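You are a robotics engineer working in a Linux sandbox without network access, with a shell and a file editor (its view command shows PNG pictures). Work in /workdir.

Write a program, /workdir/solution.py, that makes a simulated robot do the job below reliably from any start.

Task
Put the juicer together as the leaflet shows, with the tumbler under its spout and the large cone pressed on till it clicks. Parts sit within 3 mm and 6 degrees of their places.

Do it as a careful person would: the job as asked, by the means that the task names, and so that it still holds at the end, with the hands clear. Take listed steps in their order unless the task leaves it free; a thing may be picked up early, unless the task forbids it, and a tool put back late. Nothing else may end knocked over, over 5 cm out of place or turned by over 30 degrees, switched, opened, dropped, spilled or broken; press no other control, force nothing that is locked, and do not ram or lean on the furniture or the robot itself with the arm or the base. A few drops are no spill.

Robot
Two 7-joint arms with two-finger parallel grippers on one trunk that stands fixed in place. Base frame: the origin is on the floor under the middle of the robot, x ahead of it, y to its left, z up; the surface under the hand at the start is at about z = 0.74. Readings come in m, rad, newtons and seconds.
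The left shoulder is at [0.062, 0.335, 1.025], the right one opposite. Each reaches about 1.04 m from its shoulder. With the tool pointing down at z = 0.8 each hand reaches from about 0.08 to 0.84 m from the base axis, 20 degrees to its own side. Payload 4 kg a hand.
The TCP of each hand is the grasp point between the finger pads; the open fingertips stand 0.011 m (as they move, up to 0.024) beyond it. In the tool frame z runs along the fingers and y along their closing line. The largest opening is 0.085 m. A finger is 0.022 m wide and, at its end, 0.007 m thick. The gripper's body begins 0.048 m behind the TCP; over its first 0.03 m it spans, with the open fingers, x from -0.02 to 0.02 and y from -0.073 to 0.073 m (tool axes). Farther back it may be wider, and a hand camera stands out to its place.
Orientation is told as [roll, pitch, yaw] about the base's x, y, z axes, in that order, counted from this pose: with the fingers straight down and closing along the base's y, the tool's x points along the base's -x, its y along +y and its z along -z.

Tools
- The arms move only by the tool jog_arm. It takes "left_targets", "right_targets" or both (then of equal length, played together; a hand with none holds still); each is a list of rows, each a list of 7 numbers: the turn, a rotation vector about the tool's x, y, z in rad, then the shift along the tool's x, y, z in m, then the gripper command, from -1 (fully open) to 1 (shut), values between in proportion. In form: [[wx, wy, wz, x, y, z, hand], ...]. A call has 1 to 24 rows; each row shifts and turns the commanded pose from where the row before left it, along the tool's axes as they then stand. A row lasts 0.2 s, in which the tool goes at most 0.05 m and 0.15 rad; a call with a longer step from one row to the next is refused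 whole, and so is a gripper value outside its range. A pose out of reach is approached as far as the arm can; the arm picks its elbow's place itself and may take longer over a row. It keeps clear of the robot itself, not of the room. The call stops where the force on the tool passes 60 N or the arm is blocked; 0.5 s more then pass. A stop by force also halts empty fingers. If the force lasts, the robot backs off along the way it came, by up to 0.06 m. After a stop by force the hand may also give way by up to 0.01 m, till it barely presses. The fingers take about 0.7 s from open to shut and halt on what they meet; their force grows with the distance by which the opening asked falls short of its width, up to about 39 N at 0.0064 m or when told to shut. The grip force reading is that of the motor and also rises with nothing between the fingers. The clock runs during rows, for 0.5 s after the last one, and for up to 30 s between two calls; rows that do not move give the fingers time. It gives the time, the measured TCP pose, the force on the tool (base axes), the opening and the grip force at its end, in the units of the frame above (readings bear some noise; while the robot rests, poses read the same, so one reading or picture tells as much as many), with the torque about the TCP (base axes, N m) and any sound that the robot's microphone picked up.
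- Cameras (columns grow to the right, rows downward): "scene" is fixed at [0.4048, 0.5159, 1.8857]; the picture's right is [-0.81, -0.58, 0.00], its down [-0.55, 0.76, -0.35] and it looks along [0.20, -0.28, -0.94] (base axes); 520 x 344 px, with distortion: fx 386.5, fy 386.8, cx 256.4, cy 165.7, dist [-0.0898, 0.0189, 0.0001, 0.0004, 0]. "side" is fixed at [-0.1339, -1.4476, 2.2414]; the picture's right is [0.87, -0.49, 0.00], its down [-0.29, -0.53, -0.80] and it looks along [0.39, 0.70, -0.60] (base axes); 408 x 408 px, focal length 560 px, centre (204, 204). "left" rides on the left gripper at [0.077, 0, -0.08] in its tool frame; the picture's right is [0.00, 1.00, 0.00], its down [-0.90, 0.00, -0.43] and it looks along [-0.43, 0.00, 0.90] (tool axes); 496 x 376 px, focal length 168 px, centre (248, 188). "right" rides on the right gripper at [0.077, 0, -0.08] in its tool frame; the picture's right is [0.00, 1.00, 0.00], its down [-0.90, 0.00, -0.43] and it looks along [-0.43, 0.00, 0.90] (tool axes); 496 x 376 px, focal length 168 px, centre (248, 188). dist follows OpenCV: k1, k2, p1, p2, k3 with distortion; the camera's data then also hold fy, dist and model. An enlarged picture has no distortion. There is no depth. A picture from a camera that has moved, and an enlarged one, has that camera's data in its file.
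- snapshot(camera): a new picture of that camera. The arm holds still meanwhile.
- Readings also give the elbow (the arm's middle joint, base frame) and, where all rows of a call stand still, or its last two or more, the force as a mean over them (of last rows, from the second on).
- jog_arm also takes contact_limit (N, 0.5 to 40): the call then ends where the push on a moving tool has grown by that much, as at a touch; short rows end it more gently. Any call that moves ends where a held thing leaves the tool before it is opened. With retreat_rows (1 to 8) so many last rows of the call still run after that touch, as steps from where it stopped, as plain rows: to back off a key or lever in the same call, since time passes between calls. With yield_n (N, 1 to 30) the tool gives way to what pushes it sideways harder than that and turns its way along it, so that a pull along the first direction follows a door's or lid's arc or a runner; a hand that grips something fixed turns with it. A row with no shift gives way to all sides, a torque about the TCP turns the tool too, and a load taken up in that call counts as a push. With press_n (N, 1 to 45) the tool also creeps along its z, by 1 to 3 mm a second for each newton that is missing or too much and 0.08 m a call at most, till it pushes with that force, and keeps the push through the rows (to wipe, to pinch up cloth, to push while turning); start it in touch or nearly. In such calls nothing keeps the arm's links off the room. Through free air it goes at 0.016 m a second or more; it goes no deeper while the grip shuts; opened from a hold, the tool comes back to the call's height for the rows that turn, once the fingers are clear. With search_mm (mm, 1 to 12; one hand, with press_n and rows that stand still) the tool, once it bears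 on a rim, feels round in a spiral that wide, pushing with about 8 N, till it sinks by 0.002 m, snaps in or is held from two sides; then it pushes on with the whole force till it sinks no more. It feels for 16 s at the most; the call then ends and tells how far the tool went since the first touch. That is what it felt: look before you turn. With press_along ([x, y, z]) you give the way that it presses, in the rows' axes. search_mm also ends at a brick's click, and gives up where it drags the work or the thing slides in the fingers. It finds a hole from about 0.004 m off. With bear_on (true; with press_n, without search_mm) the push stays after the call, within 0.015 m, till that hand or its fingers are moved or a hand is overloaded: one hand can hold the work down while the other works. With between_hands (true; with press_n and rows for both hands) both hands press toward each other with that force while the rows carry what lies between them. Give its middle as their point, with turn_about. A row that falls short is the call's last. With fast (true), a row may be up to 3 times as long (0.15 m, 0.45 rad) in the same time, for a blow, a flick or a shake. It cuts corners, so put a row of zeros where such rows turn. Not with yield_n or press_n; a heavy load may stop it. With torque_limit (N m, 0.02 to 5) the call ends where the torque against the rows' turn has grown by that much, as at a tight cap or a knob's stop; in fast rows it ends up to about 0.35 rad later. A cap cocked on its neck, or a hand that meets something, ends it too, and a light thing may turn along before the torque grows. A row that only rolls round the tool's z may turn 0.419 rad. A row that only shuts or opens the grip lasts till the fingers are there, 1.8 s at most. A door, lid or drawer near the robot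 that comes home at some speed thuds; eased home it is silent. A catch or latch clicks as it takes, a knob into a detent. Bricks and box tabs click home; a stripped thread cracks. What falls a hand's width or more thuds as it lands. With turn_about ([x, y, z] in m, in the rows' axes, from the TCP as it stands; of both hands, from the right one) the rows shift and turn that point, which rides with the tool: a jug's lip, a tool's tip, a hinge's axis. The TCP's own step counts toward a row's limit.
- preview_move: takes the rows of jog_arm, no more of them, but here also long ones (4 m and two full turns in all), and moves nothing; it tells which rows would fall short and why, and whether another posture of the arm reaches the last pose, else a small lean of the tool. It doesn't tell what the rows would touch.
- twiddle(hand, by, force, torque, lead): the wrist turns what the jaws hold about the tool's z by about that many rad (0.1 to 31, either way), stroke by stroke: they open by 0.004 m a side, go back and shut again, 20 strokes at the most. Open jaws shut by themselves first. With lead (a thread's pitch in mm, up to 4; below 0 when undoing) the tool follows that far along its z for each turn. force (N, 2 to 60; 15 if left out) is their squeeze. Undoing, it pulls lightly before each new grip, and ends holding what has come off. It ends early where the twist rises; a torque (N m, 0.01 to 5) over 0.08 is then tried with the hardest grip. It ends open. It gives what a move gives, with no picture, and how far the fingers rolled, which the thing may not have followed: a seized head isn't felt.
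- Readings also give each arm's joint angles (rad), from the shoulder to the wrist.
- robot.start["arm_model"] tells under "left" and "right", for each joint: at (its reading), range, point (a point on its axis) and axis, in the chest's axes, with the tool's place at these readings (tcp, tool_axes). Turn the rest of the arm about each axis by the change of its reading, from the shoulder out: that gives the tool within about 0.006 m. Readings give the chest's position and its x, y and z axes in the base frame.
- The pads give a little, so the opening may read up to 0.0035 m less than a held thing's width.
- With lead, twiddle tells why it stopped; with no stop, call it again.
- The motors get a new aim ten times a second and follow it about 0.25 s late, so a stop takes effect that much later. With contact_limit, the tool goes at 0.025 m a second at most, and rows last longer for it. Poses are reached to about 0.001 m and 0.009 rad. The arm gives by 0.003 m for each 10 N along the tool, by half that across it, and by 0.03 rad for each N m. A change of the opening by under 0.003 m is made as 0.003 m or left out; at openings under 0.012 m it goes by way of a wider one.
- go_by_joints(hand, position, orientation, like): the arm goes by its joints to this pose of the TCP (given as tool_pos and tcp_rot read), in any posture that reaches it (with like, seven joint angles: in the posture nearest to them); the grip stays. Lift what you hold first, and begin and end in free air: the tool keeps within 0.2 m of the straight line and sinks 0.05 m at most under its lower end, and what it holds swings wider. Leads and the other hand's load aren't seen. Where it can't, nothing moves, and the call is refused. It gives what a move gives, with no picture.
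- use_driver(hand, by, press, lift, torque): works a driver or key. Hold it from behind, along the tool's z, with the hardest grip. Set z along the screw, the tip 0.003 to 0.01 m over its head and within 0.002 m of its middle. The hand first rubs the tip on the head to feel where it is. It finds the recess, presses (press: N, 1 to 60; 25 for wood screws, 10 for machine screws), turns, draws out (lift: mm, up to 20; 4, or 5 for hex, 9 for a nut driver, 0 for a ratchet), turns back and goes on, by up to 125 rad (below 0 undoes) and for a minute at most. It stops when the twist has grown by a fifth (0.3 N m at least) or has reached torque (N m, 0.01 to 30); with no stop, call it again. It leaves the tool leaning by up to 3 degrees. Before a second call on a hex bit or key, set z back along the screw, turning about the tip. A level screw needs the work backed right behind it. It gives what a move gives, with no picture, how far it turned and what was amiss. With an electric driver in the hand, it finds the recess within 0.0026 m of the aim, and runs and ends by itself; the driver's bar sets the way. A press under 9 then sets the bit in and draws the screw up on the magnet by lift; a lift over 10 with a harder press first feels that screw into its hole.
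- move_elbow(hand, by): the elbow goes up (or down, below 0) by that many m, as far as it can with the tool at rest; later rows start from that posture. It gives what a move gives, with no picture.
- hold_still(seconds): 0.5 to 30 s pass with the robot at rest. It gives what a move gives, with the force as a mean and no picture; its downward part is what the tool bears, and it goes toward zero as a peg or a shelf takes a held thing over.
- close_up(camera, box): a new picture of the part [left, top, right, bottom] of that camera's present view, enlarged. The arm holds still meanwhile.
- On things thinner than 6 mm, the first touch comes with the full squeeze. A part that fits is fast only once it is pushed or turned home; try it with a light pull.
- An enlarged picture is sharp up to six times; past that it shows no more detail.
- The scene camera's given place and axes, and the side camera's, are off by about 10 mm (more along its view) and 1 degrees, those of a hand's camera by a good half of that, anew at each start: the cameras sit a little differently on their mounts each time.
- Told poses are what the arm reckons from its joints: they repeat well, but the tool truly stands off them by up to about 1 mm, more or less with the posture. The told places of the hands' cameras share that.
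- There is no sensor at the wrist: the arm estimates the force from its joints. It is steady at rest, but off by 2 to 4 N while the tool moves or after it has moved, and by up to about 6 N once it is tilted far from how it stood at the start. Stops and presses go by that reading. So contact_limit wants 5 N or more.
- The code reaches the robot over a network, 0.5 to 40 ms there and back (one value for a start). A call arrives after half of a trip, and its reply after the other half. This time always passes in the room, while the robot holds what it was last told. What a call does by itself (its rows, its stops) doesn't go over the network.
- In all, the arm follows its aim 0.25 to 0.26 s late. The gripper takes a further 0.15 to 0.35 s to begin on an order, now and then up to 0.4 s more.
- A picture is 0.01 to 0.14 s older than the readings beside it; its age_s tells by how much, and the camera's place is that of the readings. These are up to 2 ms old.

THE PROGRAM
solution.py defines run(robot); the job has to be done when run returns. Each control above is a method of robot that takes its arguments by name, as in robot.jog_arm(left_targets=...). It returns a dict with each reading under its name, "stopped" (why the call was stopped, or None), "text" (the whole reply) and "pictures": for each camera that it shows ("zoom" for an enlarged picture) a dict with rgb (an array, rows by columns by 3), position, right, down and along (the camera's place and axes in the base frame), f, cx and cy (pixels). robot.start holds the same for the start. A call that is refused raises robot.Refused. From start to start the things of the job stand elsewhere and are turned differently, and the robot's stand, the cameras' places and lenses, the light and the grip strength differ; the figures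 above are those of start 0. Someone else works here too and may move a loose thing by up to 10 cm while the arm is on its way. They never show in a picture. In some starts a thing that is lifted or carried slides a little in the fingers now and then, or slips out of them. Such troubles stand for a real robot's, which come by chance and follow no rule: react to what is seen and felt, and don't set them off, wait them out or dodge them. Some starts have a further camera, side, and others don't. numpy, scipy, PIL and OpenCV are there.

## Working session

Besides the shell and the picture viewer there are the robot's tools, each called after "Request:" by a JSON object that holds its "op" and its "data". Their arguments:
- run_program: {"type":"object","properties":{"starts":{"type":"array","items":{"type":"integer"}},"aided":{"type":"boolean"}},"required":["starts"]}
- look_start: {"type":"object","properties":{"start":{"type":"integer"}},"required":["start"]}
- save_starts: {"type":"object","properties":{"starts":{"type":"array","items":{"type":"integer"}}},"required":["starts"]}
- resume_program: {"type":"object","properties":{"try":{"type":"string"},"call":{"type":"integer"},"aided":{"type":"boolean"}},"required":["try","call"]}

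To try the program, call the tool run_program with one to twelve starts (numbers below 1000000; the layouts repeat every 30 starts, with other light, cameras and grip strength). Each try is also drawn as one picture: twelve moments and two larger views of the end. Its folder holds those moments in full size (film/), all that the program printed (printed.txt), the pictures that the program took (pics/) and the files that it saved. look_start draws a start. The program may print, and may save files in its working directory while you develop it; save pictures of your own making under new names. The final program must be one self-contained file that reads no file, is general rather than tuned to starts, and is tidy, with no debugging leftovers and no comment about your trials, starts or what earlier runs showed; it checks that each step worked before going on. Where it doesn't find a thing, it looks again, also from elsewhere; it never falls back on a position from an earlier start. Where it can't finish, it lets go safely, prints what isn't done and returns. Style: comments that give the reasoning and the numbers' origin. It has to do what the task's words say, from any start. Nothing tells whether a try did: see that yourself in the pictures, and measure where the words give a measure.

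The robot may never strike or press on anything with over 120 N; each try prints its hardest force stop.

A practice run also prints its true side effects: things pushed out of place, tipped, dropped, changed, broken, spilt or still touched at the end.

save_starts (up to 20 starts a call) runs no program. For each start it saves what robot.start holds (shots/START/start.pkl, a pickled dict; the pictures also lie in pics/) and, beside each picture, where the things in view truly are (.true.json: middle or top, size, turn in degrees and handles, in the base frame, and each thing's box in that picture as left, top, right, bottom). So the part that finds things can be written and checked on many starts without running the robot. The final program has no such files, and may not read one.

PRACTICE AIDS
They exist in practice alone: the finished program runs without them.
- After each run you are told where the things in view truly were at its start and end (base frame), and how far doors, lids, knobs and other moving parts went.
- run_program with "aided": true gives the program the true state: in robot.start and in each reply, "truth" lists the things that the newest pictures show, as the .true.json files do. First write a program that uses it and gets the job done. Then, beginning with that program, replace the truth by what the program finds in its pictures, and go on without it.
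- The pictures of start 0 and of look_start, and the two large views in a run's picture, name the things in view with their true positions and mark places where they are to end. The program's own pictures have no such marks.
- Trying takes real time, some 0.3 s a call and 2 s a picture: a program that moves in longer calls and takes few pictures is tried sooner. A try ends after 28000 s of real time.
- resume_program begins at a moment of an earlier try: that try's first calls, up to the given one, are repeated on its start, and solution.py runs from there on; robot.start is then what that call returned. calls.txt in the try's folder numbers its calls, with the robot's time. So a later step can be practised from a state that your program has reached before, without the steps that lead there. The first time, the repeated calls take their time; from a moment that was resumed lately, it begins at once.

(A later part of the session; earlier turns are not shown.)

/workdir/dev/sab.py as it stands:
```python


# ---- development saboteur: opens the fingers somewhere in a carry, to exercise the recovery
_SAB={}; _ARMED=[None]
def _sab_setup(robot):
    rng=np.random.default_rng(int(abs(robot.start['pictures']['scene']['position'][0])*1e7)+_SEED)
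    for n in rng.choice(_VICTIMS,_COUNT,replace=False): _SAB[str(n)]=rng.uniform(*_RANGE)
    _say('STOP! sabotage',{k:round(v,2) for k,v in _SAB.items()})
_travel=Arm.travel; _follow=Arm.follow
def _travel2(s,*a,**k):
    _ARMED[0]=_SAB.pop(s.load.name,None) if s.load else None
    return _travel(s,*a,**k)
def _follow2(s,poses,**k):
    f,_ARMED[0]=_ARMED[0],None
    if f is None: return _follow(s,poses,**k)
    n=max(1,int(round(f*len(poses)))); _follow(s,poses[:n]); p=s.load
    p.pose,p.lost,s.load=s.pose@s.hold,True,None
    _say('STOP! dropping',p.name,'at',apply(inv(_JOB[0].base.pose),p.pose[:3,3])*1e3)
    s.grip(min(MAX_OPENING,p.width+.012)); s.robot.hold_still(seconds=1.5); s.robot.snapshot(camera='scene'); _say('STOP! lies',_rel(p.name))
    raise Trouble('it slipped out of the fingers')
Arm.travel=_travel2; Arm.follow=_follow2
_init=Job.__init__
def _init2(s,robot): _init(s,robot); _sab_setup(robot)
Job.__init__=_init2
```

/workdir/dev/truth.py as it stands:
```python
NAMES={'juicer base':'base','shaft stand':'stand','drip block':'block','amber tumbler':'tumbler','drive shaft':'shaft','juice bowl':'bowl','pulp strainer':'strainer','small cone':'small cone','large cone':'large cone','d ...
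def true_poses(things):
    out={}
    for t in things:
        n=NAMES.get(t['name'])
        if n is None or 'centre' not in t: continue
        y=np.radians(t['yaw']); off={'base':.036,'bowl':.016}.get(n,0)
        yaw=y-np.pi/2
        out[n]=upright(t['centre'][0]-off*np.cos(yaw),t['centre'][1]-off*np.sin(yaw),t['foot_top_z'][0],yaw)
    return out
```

```bash
cd /workdir && cmp solution.py dev/final_032.py && echo same && wc -l solution.py src/*.py && cat build.sh && ls runs | tail -30
```

```text
same
  1745 solution.py
   240 src/s1_geom.py
   127 src/s2_shapes.py
   254 src/s2_view.py
   250 src/s3_arm.py
   156 src/s4_plan.py
   324 src/s5_job.py
   394 src/s6_job.py
  3490 total
#!/bin/bash
# build.sh [dev ["victims list" count lo hi seed]]
cd /workdir
cat src/s[1-9]_*.py > solution.py
[ "$1" = dev ] && cat dev/truth.py dev/spy.py dev/hooks.py dev/trace.py >> solution.py
[ -n "$2" ] && echo "_VICTIMS='$2'.split(','); _COUNT=$3; _RANGE=($4,$5); _SEED=${6:-0}" >> solution.py && cat dev/sab.py >> solution.py
python -m py_compile solution.py && wc -l solution.py
031_start193
031_start194
031_start195
031_start196
031_start197
031_start198
031_start199
031_start211
032_start20
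032_start21
032_start22
032_start23
032_start24
032_start25
032_start26
032_start27
032_start28
032_start29
033_start23
033_start26
033_start50
033_start51
033_start52
033_start53
033_start54
033_start55
033_start56
033_start57
033_start58
033_start59
```

```bash
cd /workdir && cat src/s3_arm.py
```

```text
# ---------------------------------------------------------------- the arms

MAX_OPENING = 0.085
UPPER_ARM, FOREARM, HAND = 0.4208, 0.3144, 0.3095   # from robot.start["arm_model"], to the TCP
REACH = 0.705               # shoulder to wrist, with the elbow still bent by a third of a radian each side
SIDE = {"left": 1, "right": -1}
CAMERA = frame((0.077, 0, -0.08), rot([0, -0.4444, 0]) @ rot(UP * np.pi / 2))   # on either hand, by the data sheet
FOCAL, MIDDLE = 168.5, np.array([248, 188])


def fingertip(opening):
    """How far the tips stand beyond the TCP. The fingers swing on links 0.0572 m long."""
    return 0.011 + np.sqrt(0.0572 ** 2 - (opening / 2 - 0.0052) ** 2) - 0.0433


def hand_outline(opening):
    """Points on the fingers, body, camera and wrist in the tool frame, from the data sheet and pictures."""
    half, tip = opening / 2, fingertip(opening)
    sections = [(tip, 0.011, half + 0.007), (tip - 0.036, 0.011, half + 0.015), (tip - 0.046, 0.016, half + 0.030),
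                (-0.048, 0.020, half + 0.031), (-0.074, 0.020, max(half + 0.031, 0.06)),
                (-0.080, 0.038, 0.060), (-0.150, 0.047, 0.047), (-0.360, 0.050, 0.050)]
    points = []
    for a, b in zip(sections, sections[1:]):
        for z, x, y in np.linspace(a, b, int((a[0] - b[0]) / (0.007 if a[0] > -0.07 else 0.025)) + 1, endpoint=False):
            points += [(i * x, j * y, z) for i in (-1, 0, 1) for j in (-1, 1)]
            points += [(i * x, j * (half if z > -0.048 else y / 3), z) for i in (-1, 1) for j in (-1, 1)]
    points += [(x, y, z) for x in (0.06, 0.095) for y in (-0.03, 0, 0.03) for z in (-0.068, -0.11)]
    points += [(0.085, y, z) for y in (-0.05, 0, 0.05) for z in (-0.15, -0.2)]
    return np.array(points)


def shoulder(side):
    return np.array([0.06, 0.335 * SIDE[side], 1.025])


Posture = namedtuple("Posture", "span wrist_x twist bend roll")


def posture(side, poses):
    """For tool poses, with the elbow up: the wrist's distance from the shoulder and its x; its twist, bend and roll."""
    wrist = poses[..., :3, 3] - HAND * poses[..., :3, 2]
    line = wrist - shoulder(side)
    span = np.linalg.norm(line, axis=-1, keepdims=True)
    along = line / span
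    over = UP - along * along[..., 2:]
    over /= np.linalg.norm(over, axis=-1, keepdims=True)
    length = np.clip(span, 0.2, 0.72)
    cosine = (UPPER_ARM ** 2 + length ** 2 - FOREARM ** 2) / (2 * UPPER_ARM * length)
    forearm = (along * length - UPPER_ARM * (cosine * along + np.sqrt(1 - cosine ** 2) * over)) / FOREARM
    across = np.cross(over, along)
    twist = np.arctan2(*((poses[..., :3, 2] * axis).sum(-1) for axis in (across, np.cross(across, forearm))))
    x, y, z = np.moveaxis(np.einsum("...i,...ij->...j", forearm, poses[..., :3, :3]), -1, 0)
    return Posture(span[..., 0], wrist[..., 0], twist, np.arccos(np.clip(z, -1, 1)), np.arctan2(y, x))


def excesses(side, poses):
    """For each limit of the arm, its reach first: zero where it is at ease, one at the limit.

    The wrist bends by 2.04 rad and rolls by 3.05 rad at most; the arm places its elbow itself, hence the margins.
    With the wrist nearly straight or twisted to the side, the arm is apt to swing its elbow down to the table.
    """
    span, wrist_x, twist, bend, roll = posture(side, poses)
    return np.maximum(0, [(span - 0.65) / (REACH - 0.65), (0.38 - span) / 0.08, (0.3 - wrist_x) / 0.1,
                          (np.abs(twist) - 0.6) / 0.6, (bend - 1.7) / 0.25, (0.6 - bend) / 0.3,
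                          (np.abs(roll) - 2.2) / 0.5])


def strain(side, poses):
    excess = excesses(side, poses)
    return np.where(excess.max(0) > 1, np.inf, (excess ** 2).sum(0))


def within_reach(side, pose):
    """The pose, drawn level toward the shoulder as far as its height demands."""
    line = pose[:3, 3] - HAND * pose[:3, 2] - shoulder(side)
    level = np.hypot(*line[:2])
    excess = level - np.sqrt(max(REACH ** 2 - line[2] ** 2, 0.04))
    return pose if excess <= 0 else shifted(pose, [*(-excess * line[:2] / level), 0])


class Arm:
    def __init__(self, robot, side):
        self.robot, self.side = robot, side
        self.opening = MAX_OPENING      # as ordered
        self.load = None                # the part in the fingers
        self.hold = None                # its pose in the tool frame
        self.mount = CAMERA             # the camera's pose in the tool frame
        self.grey = 0.0                 # the table's colour as this camera sees it
        self.sag = 0.0                  # how much lower the tool is than the arm reckons
        self.heard_snap = False
        # At home the hand is turned so that its last joint is mid-range.
        self.home = frame((0.48, 0.5 * SIDE[side], 1.08), tool_axes(np.pi + 0.37 * SIDE[side], 0))
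        self.read(robot.start)
        self.aim = self.pose            # rows count from the commanded pose

    def read(self, reply):
        roll, pitch, yaw = reply[self.side + "_tcp_rot"]
        self.pose = frame(reply[self.side + "_tool_pos"] - UP * self.sag,
                          rot(UP * yaw) @ rot([0, pitch, 0]) @ rot([roll, 0, 0]) @ DOWNWARD)
        self.gap = reply[self.side + "_finger_gap"]
        self.force = np.array(reply[self.side + "_wrist_force"])
        self.joints = reply[self.side + "_joint angles"]
        self.heard_snap |= "snap" in str(reply.get("heard"))
        self.reply = reply

    def picture(self, box):
        return self.robot.close_up(camera=self.side, box=[int(edge) for edge in box])["pictures"]["zoom"]

    def look(self, point=None, radius=None):
        """A view of the ball round the point, or of all that the camera sees."""
        centre = half = MIDDLE
        if point is not None:
            local = apply(inv(self.pose @ self.mount), point)
            half = MIDDLE * np.clip(FOCAL * radius / local[2] / MIDDLE[1], 1 / 6, 1)
            centre = np.clip(MIDDLE + FOCAL * local[:2] / local[2], half, 2 * MIDDLE - half)
        return View(self.picture([*(centre - half), *(centre + half)]), self.pose, self.mount, self.gap, self.grey)

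    def look_at(self, part, margin):
        """A view of the part from close by. A fallen cone's ribs may lie any way, so it is enlarged less."""
        vague = part.name.endswith("cone") and tilt_of(part.pose) > TOPPLED
        return self.look(part.middle, (part.extent + margin) * (3 if vague else 1))

    def follow(self, poses, pressing=False, **options):
        """One row to each pose. Returns why it was stopped, or None. Unless `pressing`, a lag counts as a stop."""
        hand = float(1 - 2 * self.opening / MAX_OPENING)
        for first in range(0, len(poses), 24):
            rows, before = [], self.pose
            for pose in poses[first:first + 24]:
                step = inv(self.aim) @ pose
                rows.append([*rotvec(step[:3, :3]).tolist(), *step[:3, 3].tolist(), hand])
                self.aim = pose
            self.read(self.robot.jog_arm(**{self.side + "_targets": rows}, **options))
            just_now = "left the tool" in str(self.reply["stopped"])
            if self.load and (just_now or self.gap < 0.5 * self.load.width):
                self.load.pose, self.load.lost = (self.pose if just_now else before) @ self.hold, True
                self.aim, self.load = self.pose, None
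                raise Trouble("it slipped out of the fingers")
            short = not pressing and (apart(self.aim, self.pose) > 0.012 or angle_between(self.aim, self.pose) > 0.08)
            if short and not (options or self.reply["stopped"]) and np.linalg.norm(self.force) > 12:
                self.line(self.pose)        # the aim lies beyond an obstacle, and the arm would keep pressing
                return "it met something"
            if self.reply["stopped"] or short or "press_n" in options:
                self.aim = self.pose
                return self.reply["stopped"] or ("it fell short" if short else None)
        return None

    def line(self, goal, step=0.02, **options):
        count = int(max(apart(self.aim, goal) / step, angle_between(self.aim, goal) / 0.1)) + 1
        down = frame(axes=DOWNWARD)
        return self.follow([pose @ down for pose in blend(self.aim @ down, goal @ down, count)], **options)

    def settle(self, goal, tolerance=0.0005):
        """Take out the lasting offset of the tool from its commanded pose. Each stop scatters too, hence the mean."""
        for count in (1, 2, 3):
            if apart(self.pose, goal) < tolerance and angle_between(self.pose, goal) < 10 * tolerance:
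                break
            self.aim = toward(goal, self.pose, 1 / count)
            self.line(goal)
        self.aim = goal

    def unwind(self):
        """Up, and home by the joints, into a posture with the elbow up and every joint mid-range."""
        rise = self.home[2, 3] - self.pose[2, 3]
        if rise > 0.07 and self.line(within_reach(self.side, raised(self.pose, rise))):
            raise Trouble(f"the {self.side} arm does not come up")
        with suppress(self.robot.Refused):
            self.read(self.robot.go_by_joints(hand=self.side, position=self.home[:3, 3].tolist(),
                                              orientation=[0, 0, float(yaw_of(self.home[:3, :3] @ DOWNWARD))],
                                              like=[-0.37, 0.4, 0, 1.3, 0, 1.45, 0]))
            self.aim = self.pose

    def grip(self, opening):
        self.opening = opening
        self.follow([self.aim])

    def outline(self):
        points = hand_outline(max(self.opening, self.gap))
        return points if self.load is None else np.concatenate([points, apply(self.hold, self.load.hull())])

    def sweep(self, goal, bow=np.zeros(3)):
        """Poses on the way to the goal, bowed out by that shift, turning the way round that the last joint allows.

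        They lie closer together than any margin is wide, so no corner is cut between two of them.
        """
        pivot = frame(axes=DOWNWARD)
        if self.load and tilt_of(self.aim @ self.hold) < TOPPLED:
            pivot = self.hold       # so that an upright load stays upright
        a, b = self.aim @ pivot, goal @ pivot
        short, length = wrap(yaw_of(b) - yaw_of(a)), apart(a, b) + np.pi * np.linalg.norm(bow)
        best = None
        for turn in (short, short - np.copysign(2 * np.pi, short)):
            count = int(max(length / 0.012, abs(turn) / 0.07, (tilt_of(a) + tilt_of(b)) / 0.07)) + 1
            poses = [self.aim] + [pose @ inv(pivot) for pose in blend(a, b, count, turn)]
            roll = np.unwrap(posture(self.side, np.array(poses)).roll)
            actual = -SIDE[self.side] * self.joints[6]
            end = abs(roll[-1] - roll[0] + actual + wrap(roll[0] - actual))
            if best is None or end < best[0]:
                best = end, poses
        return [shifted(pose, bow * np.sin(angle)) for pose, angle in zip(best[1], np.linspace(0, np.pi, len(best[1])))]

    def over(self, poses, solids, margin):
        """The poses at heights that clear the solids. A load stays low, to have little to fall if it slips."""
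        outline, places = self.outline(), np.array([pose[:3, 3] for pose in poses])
        distance = np.linalg.norm(places[:, None, :2] - places[None, :, :2], axis=2)
        heights = places[:, 2] if self.load is None else np.full(len(poses), min(places[[0, -1], 2]))
        path = poses
        for _ in range(3):
            needed = np.array([pose[2, 3] + rise_to_clear(apply(pose, outline), solids, margin) for pose in path])
            needed[[0, -1]] = np.maximum(needed[[0, -1]], places[[0, -1], 2])
            heights = np.maximum(heights, (needed[None, :] - 2 * distance).max(1))     # climb two in one at most
            path = [within_reach(self.side, raised(pose, z - pose[2, 3])) for pose, z in zip(poses, heights)]

    def route(self, goal, solids, margin):
        """The way to the goal. It bows out over the worktop where that eases the wrist or keeps a load lower."""
        start, end = self.aim[:2, 3], goal[:2, 3]
        least, best = np.inf, None
        for bow in (np.zeros(3), *ring(0.05, 0, 8), *ring(0.11, 0, 8), *ring(0.18, 0, 12)):
            astray = bow.any() and (np.abs((start + end) / 2 + bow[:2] - WORKTOP[:2]) > INNER).any()
            if np.linalg.norm(bow) < least and not astray:
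                path = self.over(self.sweep(goal, bow), solids, margin)
                steps = np.linalg.norm(np.diff(path[:, :2, 3], axis=0), axis=1) / (np.linalg.norm(end - start) + 0.01)
                climb = steps @ (path[1:, 2, 3] - path[:, 2, 3].min()) if self.load else 0.0
                cost = np.linalg.norm(bow) + 8 * climb + excesses(self.side, path)[1:].max() ** 4
                if cost < least:
                    least, best = cost, list(path)
        return best

    def travel(self, goal, solids, margin=0.02):
        path = self.route(goal, solids, margin)
        stopped = self.follow(spaced([self.aim] + path + [goal], 0.04 if self.load is None else 0.02))
        if not stopped:
            self.settle(goal, 0.003)
        if stopped or apart(self.pose, goal) > 0.006:
            raise Trouble(f"the {self.side} arm did not arrive: {stopped or 'out of reach'}")


def spaced(poses, step):
    """The path resampled into rows of at most `step` m and 0.12 rad, starting and ending gently."""
    marks = np.cumsum([0] + [max(apart(a, b) / step, angle_between(a, b) / 0.12, 1e-6)
                             for a, b in zip(poses, poses[1:])])
    pace = np.ones(int(marks[-1]) + 2)
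    pace[[0, -1]] = 0.5
    rows = []
    for mark in np.cumsum(pace) / pace.sum() * marks[-1]:
        i = min(np.searchsorted(marks, mark), len(poses) - 1)
        rows.append(toward(poses[i - 1], poses[i], (mark - marks[i - 1]) / (marks[i] - marks[i - 1])))
    return rows
```

```bash
cd /workdir && cat src/s6_job.py
```

```text
# ---------------------------------------------------------------- the job

STEPS = ("block", "tumbler", "shaft", "bowl", "strainer", "small cone", "large cone", "cover")
RESTS_ON = {"tumbler": "block", "strainer": "bowl", "small cone": "strainer",
            "large cone": "small cone", "cover": "strainer"}

# Turns to try, in degrees, when a keyed part does not go down. The steps are less than each key's play: the
# spout, for one, has 2.6 mm in its notch. The small cone's six-sided socket is hidden, so it may be turned any way.
TURNS = {"block": (0, 3, -3), "shaft": (0, 15, -15, 30), "bowl": (0, 2, -2, 4, -4), "small cone": (0, 12, 24, -12, -24)}


class Job(Workplace):

    def misfit(self, part):
        """How far the part is from its seat, as a share of the 3 mm and 6 degrees allowed.

        The error of sight is put up with where the bowl hides the base, and more so for parts that the hub or the
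        shaft centres. One that is caught on an edge stands at least 5 mm high or 5 degrees aslant.
        """
        local = inv(self.base.pose) @ part.pose
        if part.seat[0]:
            leeway = 0.004 if self.parts["bowl"].placed else 0.003
        else:
            leeway = 0.003 if part.name == "cover" else 0.007
        turn = abs(wrap(yaw_of(local), 2 * np.pi / part.fits)) if part.name in ("block", "bowl") else 0.0
        return max(np.hypot(local[0, 3] - part.seat[0], local[1, 3]) / leeway, abs(local[2, 3] - part.seat[1]) / 0.0045,
                   turn / np.radians(6), tilt_of(local) / np.radians(4.5))

    def way_in(self, part):
        """Shifts from the seat that the part passes on its way in. Those on the base's nose come low from the front."""
        over, front = UP * (part.entry + HOVER), 0.04 * self.base.pose[:3, 0]
        if part.name == "tumbler" and self.parts["bowl"].placed:       # the spout leaves it 7 mm of headroom
            return [front + over, front + UP * 0.0035, UP * 0.0035]
        return [front / 2 + over, over] if part.seat[0] else [over]

    def resting_places(self, part):
        """Lists of poses in which the part may be left, one for each bare spot: upright and near ones first."""
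        spots = np.array([0.54, 0.05, TABLE]) + grid([0.16, 0.40, 0], 0.04)
        room = gaps(spots, self.solids(part) * [1, 1, 0, 1, 1])[0].min(1) - part.extent
        cost = np.linalg.norm(spots - part.pose[:3, 3], axis=1) - 3 * np.minimum(room, 0.07)
        spots = [spots[i] for i in np.argsort(cost) if room[i] > 0.02]
        # The wrist cannot always turn a fallen part all the way up, so it may be left to drop the last bit.
        standing = {0, part.rights * (tilt_of(part.pose) > TOPPLED)}
        for tilts in (standing, part.topples[:1]) if part.topples else (standing,):
            for spot in [self.in_stand()[:3, 3]] if part.name == "shaft" and tilts is standing else spots[:45:3]:
                yield [shifted(rest, spot) for rest in rests(part, tilts, 12)]

    def workable(self, base_pose, margin):
        """Whether a hand will reach each part and its seat, with the juicer there and built up that far."""
        scene = dict(self.parts)
        for part in self.group(self.base):
            scene[part.name] = replace(part, pose=base_pose @ inv(self.base.pose) @ part.pose)
        for name in (name for name in STEPS if not self.parts[name].placed):
            part = scene.pop(name)
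            solids, goals = solids_of(scene.values()), seats(part, scene["base"])
            juicer = np.linalg.norm(solids[:, :2] - base_pose[:2, 3], axis=1, keepdims=True) < 0.01
            padded = solids + juicer * [0, 0, 0, margin, margin]
            if not part.lost and not plan_move(part, part.pose, [part.pose], padded):
                return False
            if not plan_move(part, goals[0], goals[:1], solids, part.entry):
                return False
            scene[name] = replace(part, pose=goals[0])
        return True

    def slides(self, part, shifts):
        """Those of the shifts that take the part no closer than 5 mm to anything, or no closer than it is."""
        solids, hull = self.solids(part), apply(part.pose, part.hull())
        least = min(clearance(hull, solids), 0.005)
        return [shift for shift in shifts
                if all(clearance(hull + share * shift, solids) > least for share in (0.3, 0.6, 1))]

    def plan_room(self, failed):
        """The least shift of the juicer that leaves the hands good room; None if there is none."""
        solids = self.solids(self.base)
        for shift in self.slides(self.base, sorted(grid([0.12, 0.12, 0], 0.02), key=np.linalg.norm)[1:]):
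            goal = shifted(self.base.pose, shift)
            if self.parts["shaft"].placed:
                plan = plan_shove(self.base, shift, solids, failed, self.group(self.base)[1:])
            else:
                plan = plan_move(self.base, self.base.pose, [goal], solids, failed=failed)
            if plan and self.workable(goal, 0.025):
                return plan
        return None

    def plan_nudge(self, part, failed):
        """A push to where the part can be gripped. A lying one goes straight only along or across its axis."""
        shifts = apply(spin(yaw_of(part.pose)), ring(0.07, 0, 4 if tilt_of(part.pose) > TOPPLED else 12))
        solids, choices = self.solids(part), [(np.inf, None)]
        for shift in self.slides(part, shifts):
            plan = plan_shove(part, shift, solids, failed)
            then = plan and plan_move(part, plan.goal, [plan.goal], solids)
            choices += [(plan.cost + then.cost, plan)] if then else []
        return min(choices, key=lambda choice: choice[0])[1]

    def plan_to_seat(self, part, start, failed=()):
        loose_turn = np.radians(min(TURNS.get(part.name, [0])))
        plan = plan_move(part, start, seats(part, self.base), self.solids(part), part.entry, loose_turn, failed)
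        return plan and replace(plan, seat=inv(self.base.pose) @ plan.goal)

    def plan_relay(self, part, failed):
        """A move to a place on the table from which the part can be taken to its seat, or at least stood up."""
        solids = self.solids(part)

        def way_on(pose):
            plan = self.plan_to_seat(part, pose)
            if not plan and tilt_of(pose) > TOPPLED:
                spot = self.in_stand()[:3, 3] if part.name == "shaft" else (*pose[:2, 3], TABLE)
                plan = plan_move(part, pose, [shifted(rest, spot) for rest in rests(part, [part.rights], 12)], solids)
            return plan.cost if plan else np.inf

        for goals in self.resting_places(part):
            if plan_move(part, part.pose, goals, solids):
                costs = [way_on(landed(part, goal)) for goal in goals]
                goals = [goal for goal, cost in zip(goals, costs) if cost < min(costs) + 1.5]
                plan = goals and plan_move(part, part.pose, goals, solids, failed=failed)
                if plan:
                    return plan
        return None

    def check_hold(self, arm):
        """See how the part lies in the fingers now. Between the pads it can only slide in their plane."""
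        part = arm.load
        part.pose = before = arm.pose @ arm.hold
        pivot = frame(apply(arm.pose, [0, 0, fingertip(part.width) - PAD]),
                      rot(UP * yaw_of(arm.pose[:3, :3] @ DOWNWARD)))
        ribbed = part.name.endswith("cone")     # only ribs show a turn; the bowl's spout is hidden by the hand
        stages = [[0.003, 0.001, 0, 0, 0, 0], [0.012, 0.001, 0.025, 0.04, 0.25, 0.06 * ribbed]]
        if ribbed and tilt_of(before) < TOPPLED:
            stages.insert(1, [0.008, 0.001, 0.015, 0, 0, np.pi / part.repeats])
        pose, share = self.fit([arm.look_at(part, 0.01)], part, stages, pivot)
        if share > SURE:
            part.pose, arm.hold = pose, inv(arm.pose) @ pose
        return apart(before, part.pose) < 0.002 and angle_between(before, part.pose) < 0.03

    def take(self, arm, part, grasp):
        arm.grip(part.opening)
        self.go(arm, backed(part.pose @ grasp, standoff(part)), 0.012)
        # Someone may have moved the part, or its neighbours, while the hand was on its way.
        still_there = self.measure(arm, part, 0.008)
        self.glance(arm)
        if not still_there:
            raise Trouble("it is no longer where it was")
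        if room(part, grasp, part.pose, self.solids(part), part.opening) <= 0:
            raise Trouble("something has come in the way")
        goal = part.pose @ grasp
        arm.line(backed(goal, 0.02))
        arm.settle(arm.aim)
        if arm.line(goal, 0.004, contact_limit=10) and apart(arm.pose, goal) > 0.003:
            raise Trouble("the fingers met something")
        if not self.measure(arm, part, 0.003):
            raise Trouble("it is not between the fingers")
        arm.grip(0.0)
        if abs(arm.gap - part.width) > 0.004:
            raise Trouble(f"the fingers closed to {arm.gap * 1000:.0f} mm on it")
        for other in self.arms.values():
            other.heard_snap &= part.name != "large cone"
        arm.load, arm.hold = part, inv(arm.pose) @ part.pose
        arm.hold[1, 3] = inv(grasp)[1, 3]      # closing centres the part between the pads

    def lift(self, arm):
        part, start = arm.load, arm.aim
        for shift in self.way_in(part)[::-1] if self.on_juicer(part) or part.name == "shaft" else [UP * SKIM]:
            arm.line(shifted(start, shift), 0.006)
        self.check_hold(arm)

    def lower(self, arm, goal, caught=np.inf):
        """Down till the part touches; if higher than `caught`, feel round for the way in. Returns the height left."""
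        def height():
            return (arm.pose @ arm.hold)[2, 3] - goal[2, 3]

        arm.line(raised(goal, -0.012) @ inv(arm.hold), 0.003, contact_limit=8)
        before = np.inf
        for _ in range(2):
            if caught < height() < before - 0.0015:
                before = height()
                arm.follow([arm.aim] * 3, press_n=10, search_mm=4, press_along=(-arm.pose[2, :3]).tolist())
        return height()

    def work_in(self, arm, goal, height):
        """Lower the part into its seat from that height, at other turns if it will not go."""
        part = arm.load
        # Feeling round does nothing for a wrong turn but drag the base, so the turns are first tried without it.
        for caught in (part.key, part.down) if part.key else (part.down,):
            for turn in np.radians(TURNS.get(part.name, [0])):
                arm.line(raised(goal @ spin(turn), height) @ inv(arm.hold), 0.006)
                arm.settle(arm.aim)
                if self.lower(arm, goal @ spin(turn), caught) > 0.003:
                    self.check_hold(arm)        # bearing on one edge, it may have tipped in the fingers
                height = apply(arm.pose @ arm.hold, ring(part.radius, 0))[:, 2].max() - goal[2, 3]
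                if height < part.down:
                    if height < -0.008 or np.linalg.norm((arm.pose @ arm.hold - goal)[:2, 3]) > 0.007:
                        raise BadSeat("its seat is not under it")
                    return
                height += 0.004
                arm.line(raised(arm.pose, 0.004))       # turning in touch would drag the light base along
        raise BadSeat("it does not go down")

    def release(self, arm):
        part, arm.load = arm.load, None
        self.update(part, arm.pose @ arm.hold)
        arm.grip(part.width + SLACK)
        arm.line(raised(arm.aim, 0.012), 0.006)
        self.withdraw(arm, standoff(part))

    def withdraw(self, arm, distance):
        """Back along the fingers, and up till there is room to open them wide, out of the camera's sight."""
        pose = backed(arm.aim, distance)
        rise = rise_to_clear(apply(pose, hand_outline(MAX_OPENING)), self.solids(), 0.005)
        for height in (0, rise) if rise > 0 else (0,):
            arm.line(within_reach(arm.side, raised(pose, height)), 0.015)
        arm.grip(MAX_OPENING)

    def seat(self, arm, seat):
        """Bring the held part to a pose in the base's frame and let go."""
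        part = arm.load
        way = self.way_in(part)
        # Over the rims there has to be room for a part that slides a centimetre down in the fingers.
        self.go(arm, shifted(self.base.pose @ seat, way[0]) @ inv(arm.hold), HOVER if part.seat[0] else 0.02)
        for _ in range(3):
            if self.check_hold(arm):
                break
            arm.line(shifted(self.base.pose @ seat, way[0]) @ inv(arm.hold), 0.006)
        if not self.sight_juicer(arm):
            raise Trouble("the juicer is no longer where it was")
        for shift in way[1:]:
            arm.line(shifted(self.base.pose @ seat, shift) @ inv(arm.hold), 0.006)
        self.work_in(arm, self.base.pose @ seat, way[-1][2])
        if part.name == "cover":
            # Touching down pushes the outstretched arm aside, and the loosely fitting cover goes half the way with it.
            x, y = np.clip((self.base.pose - arm.pose @ arm.hold)[:2, 3] / 2, -0.002, 0.002)
            arm.settle(shifted(arm.pose, [x, y, 0.001]))
        self.release(arm)
        part.pose = self.seated(part)
        self.glance(arm)

    def set_down(self, arm, goal):
        """Leave the held part on the table, or the shaft in its stand."""
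        part = arm.load
        hover = raised(goal, 2 * HOVER if part.name == "shaft" else HOVER)
        self.go(arm, hover @ inv(arm.hold), HOVER)
        self.check_hold(arm)
        arm.line(hover @ inv(arm.hold), 0.006)
        if self.lower(arm, goal, part.down if part.name == "shaft" else np.inf) > 0.008:
            raise Trouble("something is in the way under it")
        self.release(arm)
        part.pose = landed(part, goal)

    def shove(self, arm, part, plan):
        start = part.pose @ plan.grasp
        arm.grip(0.0)
        self.go(arm, raised(start, 0.04), 0.012)
        if not arm.line(start, 0.004, contact_limit=10) or apart(arm.pose, start) < 0.003:
            arm.line(plan.goal @ plan.grasp, 0.004, pressing=True, contact_limit=30 if part is self.base else 10)
            self.update(part, shifted(part.pose, (arm.pose - start)[:3, 3] * [1, 1, 0]))
            part.lost, self.seen_by = True, None        # it may have rolled or turned aside
        arm.line(start, 0.006)      # back first, or the rising fingers might catch under the spout
        self.withdraw(arm, 0.0)

    def back_off(self, arm, part):
        """After a mishap: put the part down if it is still held, and get the empty hand clear."""
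        arm.aim = arm.pose
        if arm.load:
            self.glance(arm)
            tries = 2
            for goals in self.resting_places(part):
                tool = easiest(arm, [raised(goal, 0.04) @ inv(arm.hold) for goal in goals], self.solids(part), 0.008)
                if tool is not None and arm.load and tries:
                    tries -= 1
                    with suppress(Trouble):
                        self.set_down(arm, raised(tool @ arm.hold, -0.04))
        if arm.load:
            self.lower(arm, raised(arm.pose @ arm.hold, -0.25))
            self.release(arm)
        elif arm.opening < MAX_OPENING:
            arm.grip(max(arm.opening, part.width + SLACK))
            self.withdraw(arm, standoff(part))

    def next_move(self, part, failed):
        """What to do with the part as it was just seen; None if it is where it belongs."""
        if part is self.base:
            return None if len(failed) > 2 or self.workable(part.pose, 0.01) else self.plan_room(failed)
        # The first two tries have to leave a margin for the error of sight.
        if self.misfit(part) < (0.6 if 0 < len(failed) < 3 else 1.0):
            return None
        plan = self.plan_to_seat(part, part.pose, failed)
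        if not plan and self.plan_to_seat(part, seats(part, self.base)[0]):     # then it is down to where the part lies
            plan = self.plan_relay(part, failed) or self.plan_nudge(part, failed)
        plan = plan or self.plan_room(failed)
        if plan is None:
            raise DeadEnd("there is no room to take it")
        return plan

    def move(self, plan):
        arm, part = self.arms[plan.side], plan.part
        if plan.seat is not None:
            self.find_axis(arm)     # now, since the part will hide the juicer once it is in the hand
        if plan.shove:
            return self.shove(arm, part, plan)
        self.take(arm, part, plan.grasp)
        if part is self.base:       # too heavy to hang from its short hub, so it is slid over the table
            arm.line(shifted(arm.aim, overshot((plan.goal - part.pose)[:3, 3])), 0.004, pressing=True, contact_limit=30)
            self.release(arm)
            self.update(part, upright(*part.pose[:2, 3], TABLE, yaw_of(part.pose)))
            self.seen_by = None
            return
        self.lift(arm)
        if plan.seat is None:
            self.set_down(arm, plan.goal)
        else:
            self.seat(arm, plan.seat)

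    def click(self, cone):
        """Press on the cone's tip with shut fingers, harder step by step, till it snaps home."""
        tip = apply(cone.pose, [0, 0, cone.height])
        choices = []
        for lean in np.radians(np.arange(0, 31, 5)):
            for yaw in np.arange(24) * np.pi / 12:
                axes = tool_axes(yaw, lean)
                pose = frame(tip - axes @ [-min(lean * 0.015, 0.006), 0, fingertip(0)], axes)
                choices += [(strain(side, raised(pose, 0.02)) + (lean / 0.3) ** 2, side, pose) for side in SIDE]
        _, side, pose = min(choices, key=lambda choice: choice[0])
        arm = self.arms[side]
        self.go(arm, raised(pose, 0.04), 0.012)
        arm.grip(0.0)
        arm.line(raised(pose, 0.012))
        arm.settle(arm.aim)
        unloaded = arm.force[2]
        arm.line(raised(pose, -0.008), 0.002, contact_limit=8)
        # The arm is a spring of about 1 N per mm. It also yields sideways, which is steered against.
        for _ in range(22):
            x, y, sunk = pose[:3, 3] - arm.pose[:3, 3]
            if self.snapped() or arm.force[2] - unloaded > 50 or sunk > 0.009:
                break
            arm.follow([shifted(arm.aim, [x / 3, y / 3, -0.003])], pressing=True)
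        arm.line(raised(pose, 0.04), 0.01)
        arm.grip(MAX_OPENING)
        if not self.snapped():
            raise Trouble("it did not click")

    def snapped(self):
        """Whether the large cone has clicked since it was last picked up."""
        return any(arm.heard_snap for arm in self.arms.values())

    def attend(self, part):
        """Look at the part and move it, until it is seen where it belongs. Tells whether it had to be moved."""
        part.placed, failed, patience = False, [], 10
        while patience > 0:
            patience -= 1
            try:
                if self.seen_by is None and part is not self.base:
                    self.examine(self.base)
                self.examine(part)
                plan = self.next_move(part, failed)
                if plan is None:
                    if part.name == "large cone" and not self.snapped():
                        self.click(part)
                    self.join(part)
                    return bool(failed)
                failed.append(plan.part.pose @ plan.grasp)      # if there is a next round, this grip did not do it
                self.move(plan)
            except (Trouble, self.robot.Refused) as trouble:
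                print(f"{part.name}: {trouble}; looking again")
                patience -= 3 * isinstance(trouble, DeadEnd)
                self.seen_by = None
                for arm in self.arms.values():
                    with suppress(Trouble):
                        self.back_off(arm, part)
                if isinstance(trouble, BadSeat) and part.name in RESTS_ON:
                    self.attend(self.parts[RESTS_ON[part.name]])
        raise Trouble(f"the {part.name} could not be put in its place")

    def run(self):
        self.take_stock()
        for arm in reversed(self.arms.values()):
            self.find_sag(arm)
        for name in ("base", *STEPS):
            self.attend(self.parts[name])
        # The tumbler and the cover only stand there, and setting one right may shift the other.
        for name in ("tumbler", "cover") * 2:
            if not self.attend(self.parts[name]):
                break


def run(robot):
    job = Job(robot)
    try:
        job.run()
    except (Trouble, robot.Refused) as trouble:
        print(f"Stopped: {trouble}. Not in place:", ", ".join(name for name in STEPS if not job.parts[name].placed))
    for arm in job.arms.values():
        with suppress(Trouble):
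            job.park(arm)
```

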